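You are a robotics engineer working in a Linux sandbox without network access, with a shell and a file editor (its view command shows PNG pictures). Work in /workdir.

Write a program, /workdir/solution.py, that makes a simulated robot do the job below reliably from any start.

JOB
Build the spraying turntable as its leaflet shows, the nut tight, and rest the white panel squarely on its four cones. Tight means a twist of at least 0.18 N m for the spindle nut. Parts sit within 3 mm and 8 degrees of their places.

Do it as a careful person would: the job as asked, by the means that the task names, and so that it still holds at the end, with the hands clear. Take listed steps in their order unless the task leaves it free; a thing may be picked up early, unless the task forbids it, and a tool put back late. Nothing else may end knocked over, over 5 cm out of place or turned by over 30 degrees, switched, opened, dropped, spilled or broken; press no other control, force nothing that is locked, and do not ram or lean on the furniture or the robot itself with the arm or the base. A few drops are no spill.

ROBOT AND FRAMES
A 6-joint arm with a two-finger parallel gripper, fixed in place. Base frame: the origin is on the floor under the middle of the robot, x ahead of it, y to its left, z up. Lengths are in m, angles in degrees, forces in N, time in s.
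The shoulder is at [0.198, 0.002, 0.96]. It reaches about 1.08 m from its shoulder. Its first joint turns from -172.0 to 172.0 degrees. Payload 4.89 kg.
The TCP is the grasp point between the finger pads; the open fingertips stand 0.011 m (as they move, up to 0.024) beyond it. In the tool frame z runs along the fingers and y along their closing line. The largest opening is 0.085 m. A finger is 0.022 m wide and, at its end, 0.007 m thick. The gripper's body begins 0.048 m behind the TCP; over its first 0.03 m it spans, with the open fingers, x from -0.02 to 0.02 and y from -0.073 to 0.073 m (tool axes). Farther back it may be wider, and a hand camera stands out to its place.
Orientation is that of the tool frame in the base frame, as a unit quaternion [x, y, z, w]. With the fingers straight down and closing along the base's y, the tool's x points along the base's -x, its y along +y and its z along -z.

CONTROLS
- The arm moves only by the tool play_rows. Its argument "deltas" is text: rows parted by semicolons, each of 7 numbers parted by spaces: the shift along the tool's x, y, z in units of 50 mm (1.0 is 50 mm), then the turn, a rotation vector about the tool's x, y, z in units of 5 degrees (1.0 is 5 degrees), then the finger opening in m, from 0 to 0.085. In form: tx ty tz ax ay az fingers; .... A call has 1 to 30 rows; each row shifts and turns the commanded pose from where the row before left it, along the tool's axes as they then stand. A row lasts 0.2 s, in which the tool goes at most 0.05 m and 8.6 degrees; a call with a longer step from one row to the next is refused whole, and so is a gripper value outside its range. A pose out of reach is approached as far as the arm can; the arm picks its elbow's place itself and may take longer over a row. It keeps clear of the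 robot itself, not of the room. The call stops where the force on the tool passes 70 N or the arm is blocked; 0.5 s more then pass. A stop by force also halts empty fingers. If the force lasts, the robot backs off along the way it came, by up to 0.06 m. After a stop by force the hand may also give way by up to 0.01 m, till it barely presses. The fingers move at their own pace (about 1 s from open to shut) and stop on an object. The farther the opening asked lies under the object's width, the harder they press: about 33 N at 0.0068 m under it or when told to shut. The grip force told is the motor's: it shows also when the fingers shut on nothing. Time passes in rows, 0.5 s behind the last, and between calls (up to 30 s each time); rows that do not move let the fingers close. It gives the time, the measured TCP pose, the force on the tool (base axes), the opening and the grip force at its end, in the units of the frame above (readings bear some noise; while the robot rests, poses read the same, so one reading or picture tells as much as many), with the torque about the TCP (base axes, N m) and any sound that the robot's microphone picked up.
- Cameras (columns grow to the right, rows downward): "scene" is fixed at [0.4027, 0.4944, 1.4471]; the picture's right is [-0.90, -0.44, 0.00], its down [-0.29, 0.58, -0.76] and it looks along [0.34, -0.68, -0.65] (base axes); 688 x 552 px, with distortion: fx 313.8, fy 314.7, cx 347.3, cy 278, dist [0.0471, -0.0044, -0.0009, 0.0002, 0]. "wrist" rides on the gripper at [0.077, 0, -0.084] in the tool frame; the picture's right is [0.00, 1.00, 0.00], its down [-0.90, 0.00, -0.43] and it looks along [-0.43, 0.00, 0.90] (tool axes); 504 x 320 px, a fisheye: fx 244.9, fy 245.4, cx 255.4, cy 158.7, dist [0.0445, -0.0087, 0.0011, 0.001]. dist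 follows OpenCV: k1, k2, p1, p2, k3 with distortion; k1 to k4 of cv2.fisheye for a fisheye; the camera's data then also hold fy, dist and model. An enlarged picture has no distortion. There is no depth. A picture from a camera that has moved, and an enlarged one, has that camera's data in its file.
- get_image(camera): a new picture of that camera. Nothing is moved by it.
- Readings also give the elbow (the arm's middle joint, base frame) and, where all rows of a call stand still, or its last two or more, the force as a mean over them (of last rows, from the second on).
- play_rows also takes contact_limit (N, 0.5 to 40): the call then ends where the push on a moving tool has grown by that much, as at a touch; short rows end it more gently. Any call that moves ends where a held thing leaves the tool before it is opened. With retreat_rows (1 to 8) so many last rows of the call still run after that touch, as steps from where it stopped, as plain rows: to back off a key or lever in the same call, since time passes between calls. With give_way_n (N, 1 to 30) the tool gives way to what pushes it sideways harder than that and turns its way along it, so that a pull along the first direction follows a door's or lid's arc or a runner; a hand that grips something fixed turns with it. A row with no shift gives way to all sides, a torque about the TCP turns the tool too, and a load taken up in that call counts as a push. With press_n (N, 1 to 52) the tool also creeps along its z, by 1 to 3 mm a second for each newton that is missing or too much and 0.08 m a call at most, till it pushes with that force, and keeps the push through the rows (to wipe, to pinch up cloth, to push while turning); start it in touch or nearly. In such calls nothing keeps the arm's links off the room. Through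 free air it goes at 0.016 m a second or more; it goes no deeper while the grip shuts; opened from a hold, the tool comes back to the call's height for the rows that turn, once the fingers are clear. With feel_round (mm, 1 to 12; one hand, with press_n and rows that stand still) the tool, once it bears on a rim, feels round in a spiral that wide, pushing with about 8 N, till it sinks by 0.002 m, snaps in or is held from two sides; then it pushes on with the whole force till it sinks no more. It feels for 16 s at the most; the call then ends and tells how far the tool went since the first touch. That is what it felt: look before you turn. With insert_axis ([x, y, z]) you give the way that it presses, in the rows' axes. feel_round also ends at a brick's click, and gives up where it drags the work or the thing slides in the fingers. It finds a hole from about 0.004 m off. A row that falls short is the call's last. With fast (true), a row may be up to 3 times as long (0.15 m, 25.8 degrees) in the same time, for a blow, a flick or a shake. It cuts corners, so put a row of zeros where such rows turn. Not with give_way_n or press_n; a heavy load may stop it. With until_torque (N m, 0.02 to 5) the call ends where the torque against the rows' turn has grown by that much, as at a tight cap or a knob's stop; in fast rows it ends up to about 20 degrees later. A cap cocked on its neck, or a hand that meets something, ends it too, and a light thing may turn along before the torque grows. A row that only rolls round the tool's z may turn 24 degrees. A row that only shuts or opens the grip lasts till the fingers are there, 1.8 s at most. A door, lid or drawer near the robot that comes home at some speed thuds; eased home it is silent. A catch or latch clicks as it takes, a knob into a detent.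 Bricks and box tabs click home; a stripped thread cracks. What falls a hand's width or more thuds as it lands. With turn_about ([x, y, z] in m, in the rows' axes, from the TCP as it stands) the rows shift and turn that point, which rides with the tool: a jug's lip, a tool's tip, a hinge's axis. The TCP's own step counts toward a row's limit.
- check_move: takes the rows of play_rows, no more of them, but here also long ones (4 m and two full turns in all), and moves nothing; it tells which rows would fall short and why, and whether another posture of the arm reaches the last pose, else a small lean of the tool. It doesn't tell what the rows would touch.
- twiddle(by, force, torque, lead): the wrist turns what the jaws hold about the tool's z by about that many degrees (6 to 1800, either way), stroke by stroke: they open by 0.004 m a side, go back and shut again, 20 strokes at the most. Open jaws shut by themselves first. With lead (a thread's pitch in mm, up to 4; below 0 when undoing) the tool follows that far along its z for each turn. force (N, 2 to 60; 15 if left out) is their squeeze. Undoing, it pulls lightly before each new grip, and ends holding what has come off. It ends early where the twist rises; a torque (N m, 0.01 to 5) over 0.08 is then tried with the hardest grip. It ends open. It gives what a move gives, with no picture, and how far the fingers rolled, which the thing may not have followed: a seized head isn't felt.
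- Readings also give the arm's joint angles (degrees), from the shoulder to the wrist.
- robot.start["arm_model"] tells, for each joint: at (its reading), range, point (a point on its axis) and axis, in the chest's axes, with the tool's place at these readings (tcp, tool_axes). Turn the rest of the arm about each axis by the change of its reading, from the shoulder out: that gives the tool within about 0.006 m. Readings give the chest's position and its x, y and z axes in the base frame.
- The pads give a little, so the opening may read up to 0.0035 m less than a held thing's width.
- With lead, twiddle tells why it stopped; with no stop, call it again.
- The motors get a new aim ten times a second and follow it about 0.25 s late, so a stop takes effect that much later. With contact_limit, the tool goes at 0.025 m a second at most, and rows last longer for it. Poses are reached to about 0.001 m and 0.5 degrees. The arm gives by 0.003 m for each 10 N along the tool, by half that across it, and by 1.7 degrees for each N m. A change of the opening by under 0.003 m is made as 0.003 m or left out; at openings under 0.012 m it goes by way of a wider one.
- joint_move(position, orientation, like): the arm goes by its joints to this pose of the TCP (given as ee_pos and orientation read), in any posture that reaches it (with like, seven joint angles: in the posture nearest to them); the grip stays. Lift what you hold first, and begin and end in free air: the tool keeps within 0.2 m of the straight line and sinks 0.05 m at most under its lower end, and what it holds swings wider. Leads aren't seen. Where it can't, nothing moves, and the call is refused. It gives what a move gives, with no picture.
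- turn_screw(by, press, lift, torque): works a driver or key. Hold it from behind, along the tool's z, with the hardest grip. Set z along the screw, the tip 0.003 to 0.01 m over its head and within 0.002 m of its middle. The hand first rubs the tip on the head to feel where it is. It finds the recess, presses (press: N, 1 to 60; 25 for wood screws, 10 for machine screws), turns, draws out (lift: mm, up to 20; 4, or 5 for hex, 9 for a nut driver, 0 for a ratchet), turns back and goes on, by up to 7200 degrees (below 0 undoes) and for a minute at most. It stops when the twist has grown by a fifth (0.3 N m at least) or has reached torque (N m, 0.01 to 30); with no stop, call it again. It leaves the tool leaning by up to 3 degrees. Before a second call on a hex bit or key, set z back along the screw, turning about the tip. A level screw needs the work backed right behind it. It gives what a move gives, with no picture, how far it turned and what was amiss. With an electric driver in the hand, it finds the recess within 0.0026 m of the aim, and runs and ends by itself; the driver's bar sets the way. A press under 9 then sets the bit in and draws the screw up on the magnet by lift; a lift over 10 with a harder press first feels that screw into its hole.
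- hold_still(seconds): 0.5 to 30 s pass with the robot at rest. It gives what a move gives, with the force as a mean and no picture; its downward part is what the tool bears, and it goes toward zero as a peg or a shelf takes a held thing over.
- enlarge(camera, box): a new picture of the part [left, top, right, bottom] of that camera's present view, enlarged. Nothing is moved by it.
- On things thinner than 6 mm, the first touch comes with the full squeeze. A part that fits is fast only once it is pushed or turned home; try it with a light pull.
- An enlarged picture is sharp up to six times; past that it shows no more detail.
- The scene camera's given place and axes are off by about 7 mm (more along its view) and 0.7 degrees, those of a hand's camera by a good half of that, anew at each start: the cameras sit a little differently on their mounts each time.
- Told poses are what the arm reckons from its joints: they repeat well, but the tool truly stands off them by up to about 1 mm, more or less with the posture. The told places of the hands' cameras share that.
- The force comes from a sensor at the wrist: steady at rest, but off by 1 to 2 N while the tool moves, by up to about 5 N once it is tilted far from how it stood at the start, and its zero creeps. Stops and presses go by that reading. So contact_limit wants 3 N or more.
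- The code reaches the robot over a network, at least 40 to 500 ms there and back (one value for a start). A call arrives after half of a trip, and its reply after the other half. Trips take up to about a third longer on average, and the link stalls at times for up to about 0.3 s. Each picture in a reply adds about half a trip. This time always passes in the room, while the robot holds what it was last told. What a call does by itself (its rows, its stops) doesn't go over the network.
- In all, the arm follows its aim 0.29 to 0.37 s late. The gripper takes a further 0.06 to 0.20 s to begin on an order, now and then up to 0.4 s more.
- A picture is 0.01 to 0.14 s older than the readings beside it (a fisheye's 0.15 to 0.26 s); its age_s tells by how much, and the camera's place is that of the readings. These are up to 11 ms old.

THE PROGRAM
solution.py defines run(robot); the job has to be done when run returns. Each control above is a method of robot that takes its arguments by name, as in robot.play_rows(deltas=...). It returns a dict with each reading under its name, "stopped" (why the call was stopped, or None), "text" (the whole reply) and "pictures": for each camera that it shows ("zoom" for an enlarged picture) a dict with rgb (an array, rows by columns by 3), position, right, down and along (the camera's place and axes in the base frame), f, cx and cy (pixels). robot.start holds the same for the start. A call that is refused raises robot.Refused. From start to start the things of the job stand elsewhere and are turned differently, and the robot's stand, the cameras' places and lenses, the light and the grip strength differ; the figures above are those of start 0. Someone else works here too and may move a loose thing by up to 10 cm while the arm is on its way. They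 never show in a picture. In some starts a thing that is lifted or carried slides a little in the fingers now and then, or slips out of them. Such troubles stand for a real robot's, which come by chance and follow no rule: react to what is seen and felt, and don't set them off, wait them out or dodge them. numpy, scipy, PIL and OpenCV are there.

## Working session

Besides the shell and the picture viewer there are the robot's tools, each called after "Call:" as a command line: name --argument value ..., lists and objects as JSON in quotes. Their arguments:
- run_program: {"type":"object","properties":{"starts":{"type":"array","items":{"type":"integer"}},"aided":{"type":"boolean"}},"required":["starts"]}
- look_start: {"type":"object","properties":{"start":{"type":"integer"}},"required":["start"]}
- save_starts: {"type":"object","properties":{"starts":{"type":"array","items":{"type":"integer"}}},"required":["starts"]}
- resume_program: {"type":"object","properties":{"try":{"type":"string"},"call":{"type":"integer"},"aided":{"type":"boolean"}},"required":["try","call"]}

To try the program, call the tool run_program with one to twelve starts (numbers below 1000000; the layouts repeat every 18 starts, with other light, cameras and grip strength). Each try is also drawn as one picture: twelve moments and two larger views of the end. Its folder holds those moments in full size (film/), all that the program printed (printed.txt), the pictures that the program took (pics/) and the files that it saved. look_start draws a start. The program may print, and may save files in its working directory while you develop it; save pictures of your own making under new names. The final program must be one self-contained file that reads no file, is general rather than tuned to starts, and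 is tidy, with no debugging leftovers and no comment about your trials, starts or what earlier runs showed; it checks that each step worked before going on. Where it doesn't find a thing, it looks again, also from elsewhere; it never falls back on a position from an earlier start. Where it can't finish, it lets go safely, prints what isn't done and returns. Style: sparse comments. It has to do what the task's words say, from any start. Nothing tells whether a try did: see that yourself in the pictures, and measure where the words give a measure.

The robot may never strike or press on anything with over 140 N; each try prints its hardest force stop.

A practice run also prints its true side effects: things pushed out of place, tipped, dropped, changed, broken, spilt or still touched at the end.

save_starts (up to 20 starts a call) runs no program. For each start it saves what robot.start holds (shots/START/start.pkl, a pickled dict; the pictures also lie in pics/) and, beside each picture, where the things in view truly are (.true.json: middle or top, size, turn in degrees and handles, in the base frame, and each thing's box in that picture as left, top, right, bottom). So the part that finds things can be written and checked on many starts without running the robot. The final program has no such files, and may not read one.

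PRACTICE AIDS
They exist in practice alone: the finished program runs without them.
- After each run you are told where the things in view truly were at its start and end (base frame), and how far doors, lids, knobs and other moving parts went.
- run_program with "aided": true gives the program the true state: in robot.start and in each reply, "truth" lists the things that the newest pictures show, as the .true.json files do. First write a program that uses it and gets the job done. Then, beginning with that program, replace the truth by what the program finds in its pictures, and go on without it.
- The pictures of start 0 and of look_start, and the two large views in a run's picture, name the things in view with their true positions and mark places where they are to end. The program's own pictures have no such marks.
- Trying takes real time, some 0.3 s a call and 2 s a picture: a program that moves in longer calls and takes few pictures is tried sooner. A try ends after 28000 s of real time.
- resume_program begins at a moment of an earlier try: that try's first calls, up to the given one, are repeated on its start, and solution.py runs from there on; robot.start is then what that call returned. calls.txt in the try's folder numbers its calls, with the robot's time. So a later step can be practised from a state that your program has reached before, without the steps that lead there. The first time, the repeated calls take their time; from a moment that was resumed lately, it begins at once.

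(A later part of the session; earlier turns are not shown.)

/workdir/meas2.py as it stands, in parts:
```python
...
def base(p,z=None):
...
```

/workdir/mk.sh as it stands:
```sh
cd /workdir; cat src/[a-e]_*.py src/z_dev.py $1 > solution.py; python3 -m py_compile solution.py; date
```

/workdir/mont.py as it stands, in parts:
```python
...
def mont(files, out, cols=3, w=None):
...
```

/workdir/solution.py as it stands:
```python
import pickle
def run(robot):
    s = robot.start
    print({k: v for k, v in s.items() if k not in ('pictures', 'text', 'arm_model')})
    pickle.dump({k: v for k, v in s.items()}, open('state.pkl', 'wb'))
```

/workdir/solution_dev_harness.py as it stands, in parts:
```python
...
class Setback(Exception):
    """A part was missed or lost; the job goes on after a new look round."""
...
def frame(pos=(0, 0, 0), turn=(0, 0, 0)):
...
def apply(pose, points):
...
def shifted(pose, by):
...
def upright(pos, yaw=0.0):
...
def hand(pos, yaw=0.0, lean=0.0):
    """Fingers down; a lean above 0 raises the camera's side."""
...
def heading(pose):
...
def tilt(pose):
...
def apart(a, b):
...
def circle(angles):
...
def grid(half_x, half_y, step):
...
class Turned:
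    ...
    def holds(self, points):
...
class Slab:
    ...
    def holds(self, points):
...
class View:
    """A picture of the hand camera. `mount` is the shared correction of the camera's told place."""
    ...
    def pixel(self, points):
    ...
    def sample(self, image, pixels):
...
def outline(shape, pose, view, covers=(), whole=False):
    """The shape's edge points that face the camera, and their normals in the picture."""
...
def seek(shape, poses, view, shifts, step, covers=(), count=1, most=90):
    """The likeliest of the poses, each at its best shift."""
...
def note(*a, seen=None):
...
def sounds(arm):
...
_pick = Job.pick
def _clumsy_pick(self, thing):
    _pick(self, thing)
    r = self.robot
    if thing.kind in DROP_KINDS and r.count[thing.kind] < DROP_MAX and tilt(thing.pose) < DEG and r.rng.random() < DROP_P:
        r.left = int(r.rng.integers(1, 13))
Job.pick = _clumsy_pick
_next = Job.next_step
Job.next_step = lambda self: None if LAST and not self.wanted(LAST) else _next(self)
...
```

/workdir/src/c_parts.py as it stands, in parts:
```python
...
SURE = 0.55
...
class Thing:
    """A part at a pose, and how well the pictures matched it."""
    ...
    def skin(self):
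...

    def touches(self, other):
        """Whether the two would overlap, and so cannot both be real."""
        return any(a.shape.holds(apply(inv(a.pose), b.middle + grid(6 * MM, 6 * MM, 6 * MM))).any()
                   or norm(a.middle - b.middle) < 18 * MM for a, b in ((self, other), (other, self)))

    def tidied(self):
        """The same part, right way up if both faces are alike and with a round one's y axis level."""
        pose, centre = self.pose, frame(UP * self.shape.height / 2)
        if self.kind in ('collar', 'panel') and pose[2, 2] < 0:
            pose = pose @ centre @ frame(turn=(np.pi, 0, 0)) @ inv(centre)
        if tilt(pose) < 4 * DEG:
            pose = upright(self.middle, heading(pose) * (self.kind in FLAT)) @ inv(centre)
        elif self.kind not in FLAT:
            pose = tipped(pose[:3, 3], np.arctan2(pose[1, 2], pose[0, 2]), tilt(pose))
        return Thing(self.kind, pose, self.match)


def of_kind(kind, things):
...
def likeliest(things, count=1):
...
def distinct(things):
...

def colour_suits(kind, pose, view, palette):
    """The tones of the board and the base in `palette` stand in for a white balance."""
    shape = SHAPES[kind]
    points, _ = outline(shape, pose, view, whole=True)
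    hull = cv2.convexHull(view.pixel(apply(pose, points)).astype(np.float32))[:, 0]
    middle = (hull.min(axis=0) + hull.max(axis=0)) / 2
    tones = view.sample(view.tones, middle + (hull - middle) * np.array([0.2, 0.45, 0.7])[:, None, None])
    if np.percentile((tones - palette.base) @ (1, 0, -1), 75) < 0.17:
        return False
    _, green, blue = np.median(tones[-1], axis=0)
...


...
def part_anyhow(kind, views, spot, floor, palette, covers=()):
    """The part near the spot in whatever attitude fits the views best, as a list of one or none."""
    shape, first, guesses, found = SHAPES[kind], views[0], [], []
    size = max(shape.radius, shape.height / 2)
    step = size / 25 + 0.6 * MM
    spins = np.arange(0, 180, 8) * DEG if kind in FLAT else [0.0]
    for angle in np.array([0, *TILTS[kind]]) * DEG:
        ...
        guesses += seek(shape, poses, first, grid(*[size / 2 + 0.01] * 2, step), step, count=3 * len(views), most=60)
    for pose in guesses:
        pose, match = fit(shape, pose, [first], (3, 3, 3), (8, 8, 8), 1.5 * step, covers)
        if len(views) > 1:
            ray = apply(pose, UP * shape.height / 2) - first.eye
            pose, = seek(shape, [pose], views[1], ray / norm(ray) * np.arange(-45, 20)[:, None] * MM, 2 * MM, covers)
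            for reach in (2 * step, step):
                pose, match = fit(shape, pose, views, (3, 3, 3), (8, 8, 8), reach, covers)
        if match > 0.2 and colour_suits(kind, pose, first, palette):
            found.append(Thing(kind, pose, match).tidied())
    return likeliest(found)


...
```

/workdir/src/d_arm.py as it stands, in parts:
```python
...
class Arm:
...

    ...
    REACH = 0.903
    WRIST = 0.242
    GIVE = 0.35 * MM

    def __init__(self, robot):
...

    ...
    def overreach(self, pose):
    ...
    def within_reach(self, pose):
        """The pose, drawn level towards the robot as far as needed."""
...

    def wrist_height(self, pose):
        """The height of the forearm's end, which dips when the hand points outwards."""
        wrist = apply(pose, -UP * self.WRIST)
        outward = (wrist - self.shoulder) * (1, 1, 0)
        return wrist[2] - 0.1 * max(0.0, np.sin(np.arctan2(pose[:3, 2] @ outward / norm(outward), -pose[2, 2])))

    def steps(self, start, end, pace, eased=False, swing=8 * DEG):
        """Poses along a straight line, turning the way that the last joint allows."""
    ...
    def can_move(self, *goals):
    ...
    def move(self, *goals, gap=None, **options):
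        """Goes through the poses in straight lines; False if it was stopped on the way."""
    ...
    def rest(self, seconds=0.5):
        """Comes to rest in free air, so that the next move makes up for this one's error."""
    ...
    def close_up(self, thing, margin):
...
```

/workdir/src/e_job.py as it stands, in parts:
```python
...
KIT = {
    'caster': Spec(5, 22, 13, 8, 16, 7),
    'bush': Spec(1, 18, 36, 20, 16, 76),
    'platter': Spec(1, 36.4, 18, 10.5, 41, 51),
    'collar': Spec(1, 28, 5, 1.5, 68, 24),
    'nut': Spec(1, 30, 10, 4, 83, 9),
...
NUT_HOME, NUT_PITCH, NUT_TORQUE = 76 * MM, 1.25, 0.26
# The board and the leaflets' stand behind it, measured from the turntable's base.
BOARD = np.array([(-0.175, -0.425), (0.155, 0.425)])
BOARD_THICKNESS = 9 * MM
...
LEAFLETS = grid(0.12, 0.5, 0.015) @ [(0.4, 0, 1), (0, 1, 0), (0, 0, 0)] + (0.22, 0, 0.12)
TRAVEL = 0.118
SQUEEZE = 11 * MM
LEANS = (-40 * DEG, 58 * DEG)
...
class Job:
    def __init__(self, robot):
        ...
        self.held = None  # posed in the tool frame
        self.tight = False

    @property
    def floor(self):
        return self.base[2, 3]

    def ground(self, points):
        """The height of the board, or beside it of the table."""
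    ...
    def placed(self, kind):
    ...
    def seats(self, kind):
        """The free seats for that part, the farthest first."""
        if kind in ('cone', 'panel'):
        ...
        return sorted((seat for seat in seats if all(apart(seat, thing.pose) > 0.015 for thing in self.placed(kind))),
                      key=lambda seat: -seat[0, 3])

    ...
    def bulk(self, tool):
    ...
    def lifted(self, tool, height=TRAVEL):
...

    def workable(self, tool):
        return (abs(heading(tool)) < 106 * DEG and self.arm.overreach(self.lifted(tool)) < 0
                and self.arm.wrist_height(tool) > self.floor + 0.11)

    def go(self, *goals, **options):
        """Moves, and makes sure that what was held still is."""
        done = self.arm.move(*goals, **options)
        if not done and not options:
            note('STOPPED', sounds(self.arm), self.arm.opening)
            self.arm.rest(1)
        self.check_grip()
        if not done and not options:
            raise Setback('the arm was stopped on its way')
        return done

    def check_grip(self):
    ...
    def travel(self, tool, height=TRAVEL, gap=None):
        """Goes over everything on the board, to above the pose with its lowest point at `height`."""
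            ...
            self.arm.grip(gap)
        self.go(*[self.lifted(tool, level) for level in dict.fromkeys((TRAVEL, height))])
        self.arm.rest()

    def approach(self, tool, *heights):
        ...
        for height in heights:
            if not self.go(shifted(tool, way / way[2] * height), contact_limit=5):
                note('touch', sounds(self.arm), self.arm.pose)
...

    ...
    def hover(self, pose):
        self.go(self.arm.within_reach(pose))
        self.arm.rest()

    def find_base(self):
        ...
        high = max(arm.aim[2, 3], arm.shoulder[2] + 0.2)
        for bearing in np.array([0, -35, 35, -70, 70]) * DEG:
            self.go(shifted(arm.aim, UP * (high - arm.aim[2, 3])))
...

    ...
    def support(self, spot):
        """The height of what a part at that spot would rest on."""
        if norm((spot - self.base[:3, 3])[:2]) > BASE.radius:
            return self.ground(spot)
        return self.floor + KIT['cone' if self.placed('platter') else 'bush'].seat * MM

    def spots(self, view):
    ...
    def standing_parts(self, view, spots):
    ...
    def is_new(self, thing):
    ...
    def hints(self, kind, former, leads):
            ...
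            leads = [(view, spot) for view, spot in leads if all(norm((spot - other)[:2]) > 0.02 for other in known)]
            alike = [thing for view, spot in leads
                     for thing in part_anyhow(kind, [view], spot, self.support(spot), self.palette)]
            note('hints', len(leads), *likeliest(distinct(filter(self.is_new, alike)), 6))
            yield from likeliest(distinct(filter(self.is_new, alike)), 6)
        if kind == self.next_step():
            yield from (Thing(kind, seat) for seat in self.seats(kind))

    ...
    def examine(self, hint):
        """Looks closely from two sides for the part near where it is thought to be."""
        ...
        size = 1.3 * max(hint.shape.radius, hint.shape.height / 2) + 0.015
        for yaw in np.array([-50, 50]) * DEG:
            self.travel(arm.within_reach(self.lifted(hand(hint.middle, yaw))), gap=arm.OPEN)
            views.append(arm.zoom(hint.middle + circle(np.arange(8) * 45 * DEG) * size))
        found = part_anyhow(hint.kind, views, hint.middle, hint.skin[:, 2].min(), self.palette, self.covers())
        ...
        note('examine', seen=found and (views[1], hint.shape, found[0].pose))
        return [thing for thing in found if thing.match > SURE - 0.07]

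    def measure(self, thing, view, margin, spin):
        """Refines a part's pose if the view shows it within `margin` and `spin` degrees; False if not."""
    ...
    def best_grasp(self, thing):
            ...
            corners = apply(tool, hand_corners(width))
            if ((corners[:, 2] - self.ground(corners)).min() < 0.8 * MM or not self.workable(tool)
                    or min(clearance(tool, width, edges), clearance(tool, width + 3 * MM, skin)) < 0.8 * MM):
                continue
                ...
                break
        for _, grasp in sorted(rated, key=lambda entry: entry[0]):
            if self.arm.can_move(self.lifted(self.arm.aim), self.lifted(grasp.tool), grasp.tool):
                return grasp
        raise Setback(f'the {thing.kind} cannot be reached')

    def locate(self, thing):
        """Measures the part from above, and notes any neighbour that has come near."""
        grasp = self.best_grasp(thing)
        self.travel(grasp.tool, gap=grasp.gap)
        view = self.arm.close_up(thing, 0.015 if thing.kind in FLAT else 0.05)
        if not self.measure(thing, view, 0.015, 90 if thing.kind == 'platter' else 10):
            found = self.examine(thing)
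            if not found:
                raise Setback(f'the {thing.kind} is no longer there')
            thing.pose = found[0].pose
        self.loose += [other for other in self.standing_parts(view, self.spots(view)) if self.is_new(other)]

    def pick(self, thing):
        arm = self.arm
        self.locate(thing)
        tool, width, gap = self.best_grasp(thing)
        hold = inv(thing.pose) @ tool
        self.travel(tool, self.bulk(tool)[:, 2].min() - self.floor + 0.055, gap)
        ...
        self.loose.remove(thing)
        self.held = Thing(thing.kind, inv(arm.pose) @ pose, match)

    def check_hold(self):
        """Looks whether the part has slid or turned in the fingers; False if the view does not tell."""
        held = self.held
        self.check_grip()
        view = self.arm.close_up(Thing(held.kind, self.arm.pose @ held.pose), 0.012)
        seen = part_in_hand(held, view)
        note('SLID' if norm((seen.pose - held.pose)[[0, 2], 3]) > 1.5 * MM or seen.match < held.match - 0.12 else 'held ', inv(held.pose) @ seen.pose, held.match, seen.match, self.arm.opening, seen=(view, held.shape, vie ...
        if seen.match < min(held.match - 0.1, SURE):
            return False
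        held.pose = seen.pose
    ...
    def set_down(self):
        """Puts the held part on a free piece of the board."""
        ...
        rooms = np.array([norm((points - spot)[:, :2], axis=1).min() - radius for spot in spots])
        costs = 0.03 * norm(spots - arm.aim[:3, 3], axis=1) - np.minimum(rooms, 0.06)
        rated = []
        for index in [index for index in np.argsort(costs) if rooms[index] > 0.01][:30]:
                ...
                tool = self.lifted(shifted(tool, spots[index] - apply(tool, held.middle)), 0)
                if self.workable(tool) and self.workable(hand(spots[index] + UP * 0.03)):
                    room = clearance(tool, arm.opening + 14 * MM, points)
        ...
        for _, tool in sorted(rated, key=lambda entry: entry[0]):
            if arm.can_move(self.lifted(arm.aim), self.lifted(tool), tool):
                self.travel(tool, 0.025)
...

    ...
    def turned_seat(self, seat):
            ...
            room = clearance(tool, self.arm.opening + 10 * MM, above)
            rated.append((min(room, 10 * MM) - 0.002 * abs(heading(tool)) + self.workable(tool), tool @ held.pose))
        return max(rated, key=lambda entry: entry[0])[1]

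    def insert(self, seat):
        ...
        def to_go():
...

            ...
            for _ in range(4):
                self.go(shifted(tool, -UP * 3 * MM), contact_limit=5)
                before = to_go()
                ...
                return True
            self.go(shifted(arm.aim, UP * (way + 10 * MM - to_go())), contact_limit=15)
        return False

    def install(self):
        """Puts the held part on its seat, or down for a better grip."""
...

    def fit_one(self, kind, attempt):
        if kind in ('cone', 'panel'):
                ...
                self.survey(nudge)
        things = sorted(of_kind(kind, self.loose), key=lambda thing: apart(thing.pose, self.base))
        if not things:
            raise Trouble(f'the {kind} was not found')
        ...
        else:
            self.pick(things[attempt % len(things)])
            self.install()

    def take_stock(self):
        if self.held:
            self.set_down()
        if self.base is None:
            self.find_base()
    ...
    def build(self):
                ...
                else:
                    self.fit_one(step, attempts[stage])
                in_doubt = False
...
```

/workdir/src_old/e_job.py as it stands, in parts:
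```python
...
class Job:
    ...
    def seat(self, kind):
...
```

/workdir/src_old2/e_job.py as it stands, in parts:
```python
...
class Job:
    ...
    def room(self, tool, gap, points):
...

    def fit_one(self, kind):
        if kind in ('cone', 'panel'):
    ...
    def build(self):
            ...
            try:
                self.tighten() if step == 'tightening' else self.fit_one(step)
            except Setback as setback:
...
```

```bash
cd /workdir && rm -rf src_old3 && cp -r src src_old3 && grep -h BASE runs/01[12]_*/notes.txt | awk '{print $3,$4}' | tr -d '[' | sort -k2 -n | awk 'NR==1{a=$0} {b=$0} END{print a; print b}' && python3 - <<'E'
import re
def sub(path, old, new, count=1):
    s = open(path).read()
    assert s.count(old) == count, (path, old, s.count(old))
    open(path, 'w').write(s.replace(old, new))
C, D, E = 'src/c_parts.py', 'src/d_arm.py', 'src/e_job.py'

sub(C, '''    def touches(self, other):''', '''    def gap_to(self, other):
        return min(norm(other.skin - point, axis=1).min() for point in self.skin[::5])

    def touches(self, other):''')
sub(C, '''    def tidied(self):
        """The same part, right way up if both faces are alike and with a round one's y axis level."""
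        pose, centre = self.pose, frame(UP * self.shape.height / 2)
        if self.kind in ('collar', 'panel') and pose[2, 2] < 0:
            pose = pose @ centre @ frame(turn=(np.pi, 0, 0)) @ inv(centre)
        if tilt(pose) < 4 * DEG:
            pose = upright(self.middle, heading(pose) * (self.kind in FLAT)) @ inv(centre)
''', '''    def reversed(self):
        """Its pose, end for end."""
        return self.pose @ frame(UP * self.shape.height, (np.pi, 0, 0))

    def tidied(self):
        """The same part, right way up if both faces are alike and with a round one's y axis level."""
        pose = self.reversed() if self.kind in ('collar', 'panel') and self.pose[2, 2] < 0 else self.pose
        if tilt(pose) < 4 * DEG:
            pose = upright(self.middle - UP * self.shape.height / 2, heading(pose) * (self.kind in FLAT))
''')
sub(C, '''def colour_suits(kind, pose, view, palette):
    """The tones of the board and the base in `palette` stand in for a white balance."""
    shape = SHAPES[kind]
    points, _ = outline(shape, pose, view, whole=True)
    hull = cv2.convexHull(view.pixel(apply(pose, points)).astype(np.float32))[:, 0]
    middle = (hull.min(axis=0) + hull.max(axis=0)) / 2
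    tones = view.sample(view.tones, middle + (hull - middle) * np.array([0.2, 0.45, 0.7])[:, None, None])
''', '''def tone_rings(shape, pose, view, scales=(0.2, 0.45, 0.7)):
    """The picture's tones along scaled copies of the shape's outline."""
    points, _ = outline(shape, pose, view, whole=True)
    hull = cv2.convexHull(view.pixel(apply(pose, points)).astype(np.float32))[:, 0]
    middle = (hull.min(axis=0) + hull.max(axis=0)) / 2
    return view.sample(view.tones, middle + (hull - middle) * np.array(scales)[:, None, None])


def stands_out(thing, view):
    """How far the colours on the part are from those round it, from 0 to 0.5."""
    inside = tone_rings(thing.shape, thing.pose, view).reshape(-1, 1, 3)
    around = tone_rings(thing.shape, thing.pose, view, np.linspace(1.3, 2.2, 8)).reshape(-1, 3)
    unlike = norm((inside - around) @ np.transpose([(2, 0, -2), (1, -2, 1), (0, 0.7, 0)]), axis=2)
    return np.minimum(np.percentile(unlike, 8, axis=1), 0.5).mean()


def colour_suits(kind, pose, view, palette):
    """The tones of the board and the base in `palette` stand in for a white balance."""
    shape = SHAPES[kind]
    tones = tone_rings(shape, pose, view)
''')
sub(C, '''    shape, first, guesses, found = SHAPES[kind], views[0], [], []
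    size = max(shape.radius, shape.height / 2)
    step = size / 25 + 0.6 * MM
    spins =''', '''    shape, first, guesses = SHAPES[kind], views[0], []
    size = max(shape.radius, shape.height / 2)
    step = size / 25 + 0.6 * MM

    def refined(guess):
        pose, match = fit(shape, guess, [first], (3, 3, 3), (8, 8, 8), 1.5 * step, covers)
        if len(views) > 1:
            ray = apply(pose, UP * shape.height / 2) - first.eye
            pose, = seek(shape, [pose], views[1], ray / norm(ray) * np.arange(-45, 20)[:, None] * MM, 2 * MM, covers)
            for reach in (2 * step, step):
                pose, match = fit(shape, pose, views, (3, 3, 3), (8, 8, 8), reach, covers)
        return [Thing(kind, pose, match)] if match > 0.2 and colour_suits(kind, pose, first, palette) else []

    spins =''')
sub(C, '''    for pose in guesses:
        pose, match = fit(shape, pose, [first], (3, 3, 3), (8, 8, 8), 1.5 * step, covers)
        if len(views) > 1:
            ray = apply(pose, UP * shape.height / 2) - first.eye
            pose, = seek(shape, [pose], views[1], ray / norm(ray) * np.arange(-45, 20)[:, None] * MM, 2 * MM, covers)
            for reach in (2 * step, step):
                pose, match = fit(shape, pose, views, (3, 3, 3), (8, 8, 8), reach, covers)
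        if match > 0.2 and colour_suits(kind, pose, first, palette):
            found.append(Thing(kind, pose, match).tidied())
    return likeliest(found)
''', '''    found = [thing for guess in guesses for thing in refined(guess)]
    for thing in likeliest(found, 2):
        found += refined(*seek(shape, [thing.reversed()], first, grid(6 * MM, 6 * MM, step), step))
    return [thing.tidied() for thing in likeliest(found)]
''')

sub(D, '''    def wrist_height(self, pose):
        """The height of the forearm's end, which dips when the hand points outwards."""
        wrist = apply(pose, -UP * self.WRIST)
        outward = (wrist - self.shoulder) * (1, 1, 0)
        return wrist[2] - 0.1 * max(0.0, np.sin(np.arctan2(pose[:3, 2] @ outward / norm(outward), -pose[2, 2])))
''', '''    def wrist_joints(self, pose):
        """Where the three wrist joints stand, from the hand to the forearm's end."""
        last = apply(pose, -UP * self.WRIST)
        x, y, _ = last - self.shoulder
        left = circle(np.arctan2(y, x) + np.arctan2(np.sqrt(max(0.0, x * x + y * y - 0.134 ** 2)), 0.134))
        link = np.cross(left, pose[:3, 2])
        middle = last + 0.1 * link / norm(link)
        return np.array([last, middle, middle - 0.127 * left])
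''')
sub(D, '''    WRIST = 0.242
''', '''    WRIST = 0.242
    HOUSING = 0.07
''')

sub(E, '''# The board and the leaflets' stand behind it, measured from the turntable's base.
''', '''# The board, the leaflets' stand behind it and the wall at the bench's right end, measured from the turntable's base.
''')
sub(E, '''TRAVEL = 0.118
''', '''WALL = -0.6
TRAVEL = 0.118
''')
sub(E, '''        self.tight = False

    @property''', '''        self.tight = False
        self.tried = []  # where picks were begun
        self.bumps = 0

    @property''')
sub(E, '''        """The free seats for that part, the farthest first."""''', '''        """The free seats for that part: the farthest first, those with a loose part beside them last."""''')
sub(E, '''                      key=lambda seat: -seat[0, 3])''', '''                      key=lambda seat: (any(norm(thing.middle - seat[:3, 3]) < 0.04 for thing in self.loose),
                                        -seat[0, 3]))''')
sub(E, '''    def workable(self, tool):
        return (abs(heading(tool)) < 106 * DEG and self.arm.overreach(self.lifted(tool)) < 0
                and self.arm.wrist_height(tool) > self.floor + 0.11)

    def go(self, *goals, **options):
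        """Moves, and makes sure that what was held still is."""
        done = self.arm.move(*goals, **options)
        if not done and not options:
            note('STOPPED', sounds(self.arm), self.arm.opening)
            self.arm.rest(1)
        self.check_grip()
        if not done and not options:
            raise Setback('the arm was stopped on its way')
        return done
''', '''    def off_wall(self, tool):
        """The shift that keeps the hand and the wrist clear of the wall; zero if they are."""
        if self.base is None:
            return np.zeros(3)
        away = self.base[:3, 1]
        nearest = np.vstack([self.bulk(tool), self.arm.wrist_joints(tool) - away * self.arm.HOUSING])
        return away * max(0.0, WALL + 0.02 + 0.05 * self.bumps - apply(inv(self.base), nearest)[:, 1].min())

    def drawn_in(self, tool):
        tool = self.arm.within_reach(tool)
        return shifted(tool, self.off_wall(tool))

    def workable(self, tool, points):
        arm, joints = self.arm, self.arm.wrist_joints(tool)
        return (abs(heading(tool)) < 106 * DEG and arm.overreach(self.lifted(tool)) < 0
                and not self.off_wall(tool).any() and joints[:, 2].min() > self.floor + arm.HOUSING + 0.03
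                and norm(points[:, None] - joints, axis=2).min() > arm.HOUSING + 0.01)

    def route(self, start, end):
        """The poses that lead from one to the other, turning only where the wall leaves room."""
        aside = max(map(self.off_wall, self.arm.steps(start, end, 0.1)), key=norm)
        return [shifted(pose, aside) for pose in (start, end) if norm(aside) > 5 * MM] + [end]

    def can_reach(self, tool):
        start = self.lifted(self.arm.aim)
        return self.arm.can_move(start, *self.route(start, self.lifted(tool)), tool)

    def go(self, *goals):
        """Moves through free air, and makes sure that what was held still is."""
        if self.arm.move(*goals):
            self.check_grip()
            return
        note('STOPPED', sounds(self.arm), self.arm.opening)
        self.bumps += any(word in (self.arm.state['stopped'] or '') for word in ('blocked', 'force'))
        self.arm.rest(1)
        self.check_grip()
        raise (Trouble if self.bumps > 1 else Setback)('the arm was stopped on its way')

    def creep(self, goal, limit=5):
        """Moves slowly; False if that ended at a touch."""
        done = self.arm.move(goal, contact_limit=limit)
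        self.check_grip()
        return done
''')
sub(E, '''        self.go(*[self.lifted(tool, level) for level in dict.fromkeys((TRAVEL, height))])
''', '''        self.go(*self.route(self.arm.aim, self.lifted(tool)), *[self.lifted(tool, height)] * (height != TRAVEL))
''')
sub(E, '''            if not self.go(shifted(tool, way / way[2] * height), contact_limit=5):''', '''            if not self.creep(shifted(tool, way / way[2] * height)):''')
sub(E, '''                self.go(shifted(tool, -UP * 3 * MM), contact_limit=5)''', '''                self.creep(shifted(tool, -UP * 3 * MM))''')
sub(E, '''            self.go(shifted(arm.aim, UP * (way + 10 * MM - to_go())), contact_limit=15)''', '''            self.creep(shifted(arm.aim, UP * (way + 10 * MM - to_go())), 15)''')
sub(E, '''        self.go(self.arm.within_reach(pose))
''', '''        self.go(*self.route(self.arm.aim, self.drawn_in(pose)))
''')
sub(E, '''np.array([0, -35, 35, -70, 70]) * DEG''', '''np.array([0, -15, 15, 35]) * DEG''')
sub(E, '''        if norm((spot - self.base[:3, 3])[:2]) > BASE.radius:
            return self.ground(spot)
        return self.floor + KIT['cone' if self.placed('platter') else 'bush'].seat * MM
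''', '''        plumb = np.array([*spot[:2], self.ground(spot)]) + UP * np.arange(51)[:, None] * MM
        carriers = [(thing.shape, thing.pose) for thing in self.loose + self.built if thing.kind in FLAT]
        inside = [shape.holds(apply(inv(pose), plumb)) for shape, pose in carriers + [(BASE, self.base)]]
        return plumb[np.any(inside, axis=0), 2].max(initial=plumb[0, 2])
''')
sub(E, '''            alike = [thing for view, spot in leads
                     for thing in part_anyhow(kind, [view], spot, self.support(spot), self.palette)]
            note('hints', len(leads), *likeliest(distinct(filter(self.is_new, alike)), 6))
            yield from likeliest(distinct(filter(self.is_new, alike)), 6)
''', '''            alike = [Thing(kind, thing.pose, thing.match + stands_out(thing, view)) for view, spot in leads
                     for thing in part_anyhow(kind, [view], spot, self.support(spot), self.palette)]
            note('hints', len(leads), *distinct(filter(self.is_new, alike))[:6])
            yield from distinct(filter(self.is_new, alike))[:6]
''')
sub(E, '''            self.travel(arm.within_reach(self.lifted(hand(hint.middle, yaw))), gap=arm.OPEN)
''', '''            self.travel(self.drawn_in(self.lifted(hand(above, yaw))), gap=arm.OPEN)
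''')
sub(E, '''        for yaw in np.array([-50, 50]) * DEG:
''', '''        above = apply(self.base, np.minimum(apply(inv(self.base), hint.middle), (0.12, 1, 1)))
        for yaw in np.array([-50, 50]) * DEG:
''')
sub(E, '''if thing.match > SURE - 0.07]''', '''if thing.match > SURE - 0.1]''')
sub(E, '''< 0.8 * MM or not self.workable(tool)
''', '''< 0.8 * MM or not self.workable(tool, points)
''')
sub(E, '''        for _, grasp in sorted(rated, key=lambda entry: entry[0]):
            if self.arm.can_move(self.lifted(self.arm.aim), self.lifted(grasp.tool), grasp.tool):
                return grasp
        raise Setback(f'the {thing.kind} cannot be reached')
''', '''        rated.sort(key=lambda entry: entry[0])
        return next((grasp for _, grasp in rated if self.can_reach(grasp.tool)), None)
''')
sub(E, '''        self.travel(grasp.tool, gap=grasp.gap)
        view = self.arm.close_up(thing, 0.015 if thing.kind in FLAT else 0.05)
        if not self.measure(thing, view, 0.015, 90 if thing.kind == 'platter' else 10):
            found = self.examine(thing)
            if not found:
                raise Setback(f'the {thing.kind} is no longer there')
            thing.pose = found[0].pose
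        self.loose += [other for other in self.standing_parts(view, self.spots(view)) if self.is_new(other)]

    def pick(self, thing):
        arm = self.arm
        self.locate(thing)
        tool, width, gap = self.best_grasp(thing)
''', '''        if grasp:
            self.travel(grasp.tool, gap=grasp.gap)
            view = self.arm.close_up(thing, 0.015 if thing.kind in FLAT else 0.05)
            if self.measure(thing, view, 0.015, 90 if thing.kind == 'platter' else 10):
                self.loose += filter(self.is_new, self.standing_parts(view, self.spots(view)))
                return
        found = self.examine(thing)
        if not found:
            raise Setback(f'the {thing.kind} is no longer there')
        thing.pose = found[0].pose

    def pick(self, thing):
        """Takes the part into the fingers; False if there is no way to reach it."""
        arm = self.arm
        self.tried.append(thing.middle)
        self.locate(thing)
        grasp = self.best_grasp(thing)
        if not grasp:
            return False
        tool, width, gap = grasp
''')
sub(E, '''        self.held = Thing(thing.kind, inv(arm.pose) @ pose, match)
''', '''        self.held = Thing(thing.kind, inv(arm.pose) @ pose, match)
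        return True

    def make_room(self, thing):
        """Moves the nearest neighbour away."""
        note('CROWDED', thing)
        near = [other for other in self.loose if other is not thing and thing.gap_to(other) < 0.06]
        if not any(map(self.pick, sorted(near, key=thing.gap_to))):
            raise Setback(f'the {thing.kind} cannot be reached')
        self.set_down()
''')
sub(E, '''        costs = 0.03 * norm(spots - arm.aim[:3, 3], axis=1) - np.minimum(rooms, 0.06)
''', '''        cornered = np.maximum(0, WALL + 0.34 - apply(inv(self.base), spots)[:, 1])
        used = np.sum(norm(spots[:, None] - self.tried, axis=2) < 0.04, axis=1)
        costs = 0.03 * norm(spots - arm.aim[:3, 3], axis=1) + 0.3 * cornered + 0.01 * used - np.minimum(rooms, 0.06)
''')
sub(E, '''                if self.workable(tool) and self.workable(hand(spots[index] + UP * 0.03)):''',
       '''                if self.workable(tool, points) and self.workable(hand(spots[index] + UP * 0.03), points):''')
sub(E, '''            if arm.can_move(self.lifted(arm.aim), self.lifted(tool), tool):''', '''            if self.can_reach(tool):''')
sub(E, '''            rated.append((min(room, 10 * MM) - 0.002 * abs(heading(tool)) + self.workable(tool), tool @ held.pose))
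''', '''            merit = min(room, 10 * MM) - 0.002 * abs(heading(tool)) + self.workable(tool, points)
            rated.append((merit, tool @ held.pose))
''')
sub(E, '''    def fit_one(self, kind, attempt):''', '''    def fit_one(self, kind):''')
sub(E, '''        things = sorted(of_kind(kind, self.loose), key=lambda thing: apart(thing.pose, self.base))
''', '''        things = sorted(of_kind(kind, self.loose), key=lambda thing: (
            sum(norm(thing.middle - place) < 0.015 for place in self.tried), apart(thing.pose, self.base)))
''')
sub(E, '''        else:
            self.pick(things[attempt % len(things)])
            self.install()
''', '''        elif self.pick(things[0]):
            self.install()
        else:
            self.make_room(things[0])
''')
sub(E, '''>= 10:''', '''>= 16:''')
sub(E, '''self.fit_one(step, attempts[stage])''', '''self.fit_one(step)''')
sub(E, '''            if self.held:
                self.set_down()
        with contextlib''', '''            if self.held and not self.bumps:
                self.set_down()
        with contextlib''')

sub('x_drop.tpl', '''    _pick(self, thing)
''', '''    if not _pick(self, thing):
        return False
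''')
sub('x_drop.tpl', '''        r.left = int(r.rng.integers(1, 13))
''', '''        r.left = int(r.rng.integers(1, 13))
    return True
''')
E
sh mk.sh; cat t5.py | head -50
```

```text
711.1 -247.3
760.8 -46.4
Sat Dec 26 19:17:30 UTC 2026
import pickle,json,glob,time,sys
import numpy as np
for f in sorted(glob.glob('/workdir/src/[a-e]_*.py')): exec(open(f).read())
note=lambda *a,**k:None
NAMES={'ball caster':'caster','nylon bush':'bush','platter':'platter','retaining collar':'collar','spindle nut':'nut','painting cone':'cone','primed panel':'panel'}
class R:
    def check_move(s,deltas):
        assert deltas.count(';')<30
        return {'text':'all'}
for st in map(int,sys.argv[1:]):
    r=R(); r.start=pickle.load(open(f'shots/{st}/start.pkl','rb'))
    job=Job(r); seen={}
    for f in glob.glob(f'shots/{st}/**/*.true.json',recursive=True):
        for t in json.load(open(f))['things']: seen[t['name']+str(t['centre'])]=t
    for t in seen.values():
        if t['name']=='turntable base': job.base=upright([*t['centre'][:2],0.749])
        elif t['name'] in NAMES:
            k=NAMES[t['name']]
            P=tipped(t['centre'],np.pi,t['tilt']*DEG) if t['tilt']>3 else upright(t['centre'],t['yaw']*DEG*(k in FLAT))
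            job.loose.append(Thing(k,P@frame(-UP*SHAPES[k].height/2)))
    if job.base is None:
        v=View(r.start['pictures']['scene'],np.eye(4),np.eye(4),0); v.lens['dist']=None
        G=grid(0.12,0.14,0.005)+(0.69,-0.15,0.765); D=grid(0.08,0.08,0.01); D=D[norm(D,axis=1)<0.08]
        t=v.sample(v.tones,v.pixel(G[:,None]+D)); job.base=upright([*G[(t[...,2]-t[...,0]).mean(1).argmax()][:2],0.749])
    job.base[0,3]=0.612+0.05*round((job.base[0,3]-0.612)/0.05)
    job.arm.aim=hand([0.6,-0.2,0.95]); job.arm.state=dict(job.arm.state,**{'joint angles':[-30]})
    t0=time.time(); out=[]
    for kind in KIT:
        for th in sorted([t for t in job.loose if t.kind==kind],key=lambda t:apart(t.pose,job.base)):
            job.arm.gap=0.04
            try:
                tool=job.best_grasp(th)
                job.held=Thing(kind,inv(tool)@th.pose)
                sl=job.slant/DEG; job.held=None
                fx,_,things=job.obstacles(without=th)
                room=clearance(tool,KIT[kind].width*MM+0.014,np.vstack([fx,*things]))
                if abs(sl)>0.5 or tilt(th.pose)>0.1 or room<0.006: out.append('%s yaw %.0f slant %.0f handtilt %.0f room %.1f tipz %.1f'%(kind,heading(tool)/DEG,sl,180-tilt(tool)/DEG,room*1000,(apply(tool,hand_corners(KIT[kind].width*MM))[:,2].min()-0.749)*1000))
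            except Setback as e: out.append(str(e))
            job.loose.remove(th)
    print(st,job.base[:2,3].round(3),len(seen),'%.1fs'%(time.time()-t0),out)
```

```bash
cd /workdir && python3 - <<'E'
s=open('t5.py').read()
s=s.replace("return {'text':'all'}","return {'text':'every row is in reach'}")
i=s.index("            try:\n"); 
s=s[:i]+'''            g=job.best_grasp(th)
            if not g: out.append('NONE '+kind)
            else:
                tool=g.tool; wall=apply(inv(job.base),job.arm.wrist_joints(tool))[:,1].min()
                if np.pi-tilt(tool)>0.02 or wall<-0.46 or g.gap-g.width<0.01: out.append('%s yaw %.0f tilt %.0f wall %.3f play %.0f'%(kind,heading(tool)/DEG,180-tilt(tool)/DEG,wall,(g.gap-g.width)*1000))
            job.loose.remove(th)
    print(st,job.base[:2,3].round(3),len(seen),'%.1fs'%(time.time()-t0),out)
    v=View(r.start['pictures']['scene'],np.eye(4),np.eye(4),0); p=r.start['pictures']['scene']
    L=np.linspace((-0.25,WALL,-0.009),(0.4,WALL,-0.009),30); W=apply(job.base,L); loc=apply(inv(v.told),W)
    px=cv2.projectPoints(loc,np.zeros(3),np.zeros(3),np.array([[p['f'],0,p['cx']],[0,p['fy'],p['cy']],[0,0,1]]),np.array(p['dist'],float))[0][:,0]
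    im=cv2.convertScaleAbs(v.rgb[:,:,::-1],alpha=130/v.rgb.mean()); c=px.mean(0).astype(int)
    im=cv2.resize(im,None,fx=2,fy=2)
    for u in px: cv2.circle(im,tuple((u*2).astype(int)),1,(0,0,255),-1)
    im=cv2.copyMakeBorder(im,200,200,200,200,0)
    ims.append(im[c[1]*2+100:c[1]*2+300,c[0]*2+60:c[0]*2+340])
from mont import mont
mont(ims,'/tmp/a.png',5)
'''
s=s.replace("for st in map","ims=[]\nfor st in map")
open('t5.py','w').write(s)
E
python3 t5.py $(seq 0 17)
```

```text
0 [ 0.662 -0.23 ] 14 1.9s []
1 [ 0.662 -0.15 ] 14 1.7s []
2 [ 0.612 -0.25 ] 14 1.8s []
3 [ 0.662 -0.097] 16 1.8s ['nut yaw -0 tilt 36 wall 0.167 play 14']
4 [ 0.712 -0.097] 16 1.9s []
5 [ 0.762 -0.05 ] 14 1.9s []
6 [ 0.712 -0.175] 14 1.9s ['cone yaw -60 tilt 8 wall -0.358 play 14']
7 [ 0.712 -0.14 ] 14 1.9s []
8 [ 0.712 -0.255] 14 2.2s ['caster yaw -0 tilt 8 wall -0.347 play 14', 'caster yaw -15 tilt 20 wall -0.340 play 14']
9 [ 0.612 -0.165] 14 1.7s ['nut yaw -0 tilt 46 wall 0.141 play 14']
10 [ 0.612 -0.115] 14 2.5s ['collar yaw -0 tilt 38 wall 0.082 play 14']
11 [ 0.662 -0.097] 16 1.9s []
12 [ 0.762 -0.2  ] 14 2.0s ['panel yaw -76 tilt 16 wall -0.248 play 14']
13 [ 0.612 -0.247] 16 1.9s []
14 [ 0.612 -0.147] 16 1.8s []
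15 [ 0.762 -0.21 ] 14 1.8s ['cone yaw 15 tilt 20 wall -0.368 play 14']
16 [ 0.712 -0.047] 16 1.7s ['caster yaw -0 tilt 34 wall -0.155 play 14']
17 [ 0.612 -0.047] 16 1.6s []
```

View /tmp/a.png

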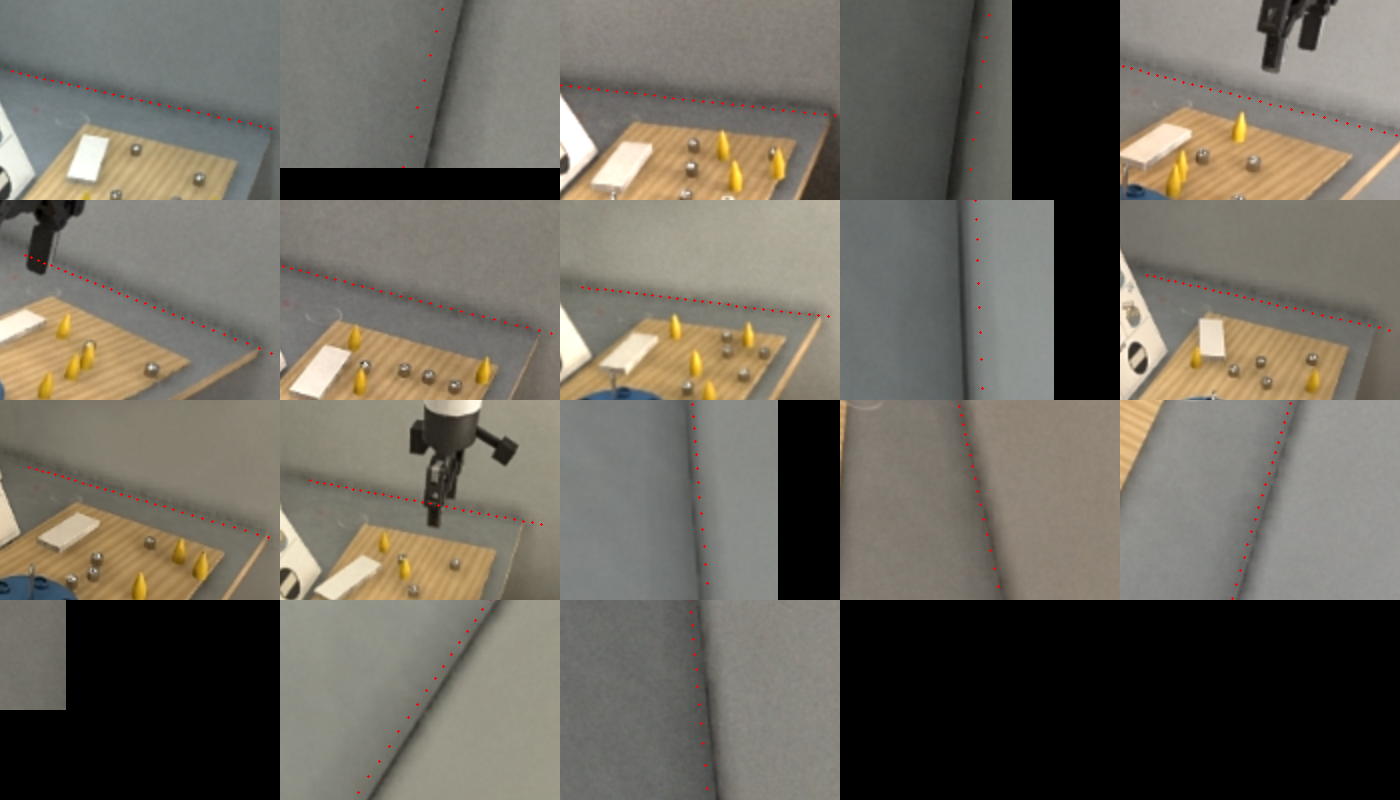

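```bash
cd /workdir && sed "s/__ARGS__/('caster',), 0.7, 5, 'caster'/" x_drop.tpl > x_drop.py && sh mk.sh x_drop.py
```

```text
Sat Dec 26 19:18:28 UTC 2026
```

Call:
run_program --starts '[22,23,25,32]'

```text
start 22: the program ran to its end; ended at 77 s after 54 calls; force stops 0; side effects: none; picture: runs/016_start22/film.png
truly, at the start (base frame, m): ball caster middle [0.641, -0.365, 0.761], turned 123.0 degrees; ball caster middle [0.718, -0.335, 0.761], turned -59.0 degrees; ball caster middle [0.599, -0.234, 0.761], turned 58.0 degrees; ball caster middle [0.628, 0.018, 0.761], turned 45.0 degrees; ball caster middle [0.597, -0.191, 0.761], turned -113.0 degrees; nylon bush middle [0.54, 0.044, 0.775], turned 58.0 degrees; platter middle [0.696, 0.201, 0.761], turned -107.0 degrees; retaining collar middle [0.542, -0.027, 0.753], turned 175.0 degrees; painting cone middle [0.587, -0.084, 0.774], turned -10.0 degrees; painting cone middle [0.715, -0.453, 0.774], turned -3.0 degrees; painting cone middle [0.699, -0.214, 0.774], turned 63.0 degrees; painting cone middle [0.717, -0.262, 0.774], turned -52.0 degrees; primed panel middle [0.807, -0.327, 0.756], turned -87.0 degrees; spindle nut middle [0.543, -0.104, 0.756], turned 97.0 degrees
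truly, at the end (base frame, m): ball caster middle [0.641, -0.365, 0.761], turned 123.0 degrees; ball caster middle [0.718, -0.335, 0.761], turned -59.0 degrees; ball caster middle [0.599, -0.234, 0.761], turned 58.0 degrees; ball caster middle [0.628, 0.018, 0.761], turned 45.0 degrees; ball caster middle [0.597, -0.191, 0.761], turned -113.0 degrees; nylon bush middle [0.54, 0.044, 0.775], turned 58.0 degrees; platter middle [0.696, 0.201, 0.761], turned -107.0 degrees; retaining collar middle [0.542, -0.027, 0.753], turned 175.0 degrees; painting cone middle [0.587, -0.084, 0.774], turned -10.0 degrees; painting cone middle [0.715, -0.453, 0.774], turned -3.0 degrees; painting cone middle [0.699, -0.214, 0.774], turned 63.0 degrees; painting cone middle [0.717, -0.262, 0.774], turned -52.0 degrees; primed panel middle [0.807, -0.327, 0.756], turned -87.0 degrees; spindle nut middle [0.543, -0.104, 0.756], turned 97.0 degrees; turntable base middle [0.712, -0.097, 0.795], turned -90.0 degrees; turntable parts board middle [0.702, -0.097, 0.744], turned -90.0 degrees
Stopped: can't multiply sequence by non-int of type 'numpy.bool'.
Not done: 5 x caster, 1 x bush, 1 x platter, 1 x collar, 1 x nut, 4 x cone, 1 x panel, tightening the nut.
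cpu 12 built 0

start 23: the program ran to its end; ended at 81 s after 54 calls; force stops 0; side effects: none; picture: runs/016_start23/film.png
truly, at the start (base frame, m): ball caster middle [0.603, -0.052, 0.761], turned 140.0 degrees; ball caster middle [0.604, -0.37, 0.761], turned -17.0 degrees; ball caster middle [0.65, -0.019, 0.761], turned -55.0 degrees; ball caster middle [0.717, -0.345, 0.761], turned 31.0 degrees; ball caster middle [0.647, -0.115, 0.761], turned -31.0 degrees; nylon bush middle [0.615, 0.314, 0.775], turned 171.0 degrees; platter middle [0.792, 0.203, 0.761], turned -90.0 degrees; retaining collar middle [0.62, 0.183, 0.753], turned 68.0 degrees; painting cone middle [0.68, -0.251, 0.774], turned -82.0 degrees; painting cone middle [0.668, -0.168, 0.774], turned -98.0 degrees; painting cone middle [0.687, -0.298, 0.774], turned -177.0 degrees; painting cone middle [0.783, -0.349, 0.774], turned -80.0 degrees; primed panel middle [0.857, -0.277, 0.756], turned -87.0 degrees; spindle nut middle [0.668, 0.074, 0.756], turned -122.0 degrees
truly, at the end (base frame, m): ball caster middle [0.603, -0.052, 0.761], turned 140.0 degrees; ball caster middle [0.604, -0.37, 0.761], turned -17.0 degrees; ball caster middle [0.65, -0.019, 0.761], turned -55.0 degrees; ball caster middle [0.717, -0.345, 0.761], turned 31.0 degrees; ball caster middle [0.647, -0.115, 0.761], turned -31.0 degrees; nylon bush middle [0.615, 0.314, 0.775], turned 171.0 degrees; platter middle [0.792, 0.203, 0.761], turned -90.0 degrees; retaining collar middle [0.62, 0.183, 0.753], turned 68.0 degrees; painting cone middle [0.68, -0.251, 0.774], turned -82.0 degrees; painting cone middle [0.668, -0.168, 0.774], turned -98.0 degrees; painting cone middle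 [0.687, -0.298, 0.774], turned -177.0 degrees; painting cone middle [0.783, -0.349, 0.774], turned -80.0 degrees; primed panel middle [0.857, -0.277, 0.756], turned -87.0 degrees; spindle nut middle [0.668, 0.074, 0.756], turned -122.0 degrees; turntable base middle [0.762, -0.047, 0.795], turned -90.0 degrees; turntable parts board middle [0.752, -0.047, 0.744], turned -90.0 degrees
Stopped: can't multiply sequence by non-int of type 'numpy.bool'.
Not done: 5 x caster, 1 x bush, 1 x platter, 1 x collar, 1 x nut, 4 x cone, 1 x panel, tightening the nut.
cpu 12 built 0

start 25: the program ran to its end; ended at 75 s after 54 calls; force stops 0; side effects: none; picture: runs/016_start25/film.png
truly, at the start (base frame, m): ball caster middle [0.558, -0.35, 0.761], turned 41.0 degrees; ball caster middle [0.636, -0.268, 0.761], turned -137.0 degrees; ball caster middle [0.549, -0.455, 0.761], turned -148.0 degrees; ball caster middle [0.647, -0.507, 0.761], turned 153.0 degrees; ball caster middle [0.62, -0.436, 0.761], turned -157.0 degrees; nylon bush middle [0.705, -0.018, 0.775], turned -135.0 degrees; platter middle [0.773, 0.182, 0.761], turned -83.0 degrees; retaining collar middle [0.6, -0.127, 0.753], turned 177.0 degrees; painting cone middle [0.759, -0.494, 0.774], turned 124.0 degrees; painting cone middle [0.6, -0.505, 0.774], turned -70.0 degrees; painting cone middle [0.585, -0.241, 0.774], turned 42.0 degrees; painting cone middle [0.652, -0.345, 0.774], turned 98.0 degrees; primed panel middle [0.807, -0.377, 0.756], turned -87.0 degrees; spindle nut middle [0.55, 0.178, 0.756], turned 50.0 degrees
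truly, at the end (base frame, m): ball caster middle [0.558, -0.35, 0.761], turned 41.0 degrees; ball caster middle [0.636, -0.268, 0.761], turned -137.0 degrees; ball caster middle [0.549, -0.455, 0.761], turned -148.0 degrees; ball caster middle [0.647, -0.507, 0.761], turned 153.0 degrees; ball caster middle [0.62, -0.436, 0.761], turned -157.0 degrees; nylon bush middle [0.705, -0.018, 0.775], turned -135.0 degrees; platter middle [0.773, 0.182, 0.761], turned -83.0 degrees; retaining collar middle [0.6, -0.127, 0.753], turned 177.0 degrees; painting cone middle [0.759, -0.494, 0.774], turned 124.0 degrees; painting cone middle [0.6, -0.505, 0.774], turned -70.0 degrees; painting cone middle [0.585, -0.241, 0.774], turned 42.0 degrees; painting cone middle [0.652, -0.345, 0.774], turned 98.0 degrees; primed panel middle [0.807, -0.377, 0.756], turned -87.0 degrees; spindle nut middle [0.55, 0.178, 0.756], turned 50.0 degrees; turntable base middle [0.712, -0.147, 0.795], turned -90.0 degrees; turntable parts board middle [0.702, -0.147, 0.744], turned -90.0 degrees
Stopped: can't multiply sequence by non-int of type 'numpy.bool'.
Not done: 5 x caster, 1 x bush, 1 x platter, 1 x collar, 1 x nut, 4 x cone, 1 x panel, tightening the nut.
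cpu 12 built 0

start 32: the program ran to its end; ended at 78 s after 54 calls; force stops 0; side effects: none; picture: runs/016_start32/film.png
truly, at the start (base frame, m): ball caster middle [0.529, -0.47, 0.761], turned 62.0 degrees; ball caster middle [0.656, -0.502, 0.761], turned 33.0 degrees; ball caster middle [0.5, -0.321, 0.761], turned -148.0 degrees; ball caster middle [0.481, -0.173, 0.761], turned -61.0 degrees; ball caster middle [0.446, -0.351, 0.761], turned 121.0 degrees; nylon bush middle [0.653, 0.037, 0.775], turned -82.0 degrees; platter middle [0.663, 0.192, 0.761], turned 165.0 degrees; retaining collar middle [0.468, -0.121, 0.753], turned 37.0 degrees; painting cone middle [0.578, -0.289, 0.774], turned 28.0 degrees; painting cone middle [0.46, -0.237, 0.774], turned 154.0 degrees; painting cone middle [0.592, -0.338, 0.774], turned -19.0 degrees; painting cone middle [0.53, -0.411, 0.774], turned 84.0 degrees; primed panel middle [0.672, -0.336, 0.756], turned 71.0 degrees; spindle nut middle [0.517, 0.194, 0.756], turned 3.0 degrees; turntable base middle [0.612, -0.147, 0.795], turned -90.0 degrees; turntable parts board middle [0.602, -0.147, 0.744], turned -90.0 degrees
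truly, at the end (base frame, m): ball caster middle [0.529, -0.47, 0.761], turned 62.0 degrees; ball caster middle [0.656, -0.502, 0.761], turned 33.0 degrees; ball caster middle [0.5, -0.321, 0.761], turned -148.0 degrees; ball caster middle [0.481, -0.173, 0.761], turned -61.0 degrees; ball caster middle [0.446, -0.351, 0.761], turned 121.0 degrees; nylon bush middle [0.653, 0.037, 0.775], turned -82.0 degrees; platter middle [0.663, 0.192, 0.761], turned 165.0 degrees; retaining collar middle [0.468, -0.121, 0.753], turned 37.0 degrees; painting cone middle [0.578, -0.289, 0.774], turned 28.0 degrees; painting cone middle [0.46, -0.237, 0.774], turned 154.0 degrees; painting cone middle [0.592, -0.338, 0.774], turned -19.0 degrees; painting cone middle [0.53, -0.411, 0.774], turned 84.0 degrees; primed panel middle [0.672, -0.336, 0.756], turned 71.0 degrees; spindle nut middle [0.517, 0.194, 0.756], turned 3.0 degrees; turntable base middle [0.612, -0.147, 0.795], turned -90.0 degrees; turntable parts board middle [0.602, -0.147, 0.744], turned -90.0 degrees
Stopped: can't multiply sequence by non-int of type 'numpy.bool'.
Not done: 5 x caster, 1 x bush, 1 x platter, 1 x collar, 1 x nut, 4 x cone, 1 x panel, tightening the nut.
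cpu 12 built 0
```

```bash
cd /workdir && cat > ed.py <<'E'
def sub(path, old, new, count=1):
    s = open(path).read()
    assert s.count(old) == count, (path, old, s.count(old))
    open(path, 'w').write(s.replace(old, new))
A, B, C, D, E = 'src/a_geom.py', 'src/b_vision.py', 'src/c_parts.py', 'src/d_arm.py', 'src/e_job.py'
E
python3 - <<'E'
from ed import *
sub(E, '''        self.go(*self.route(self.arm.aim, self.lifted(tool)), *[self.lifted(tool, height)] * (height != TRAVEL))
''', '''        down = [] if height == TRAVEL else [self.lifted(tool, height)]
        self.go(*self.route(self.arm.aim, self.lifted(tool)), *down)
''')
E
sh mk.sh x_drop.py
```

```text
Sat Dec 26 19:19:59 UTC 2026
```

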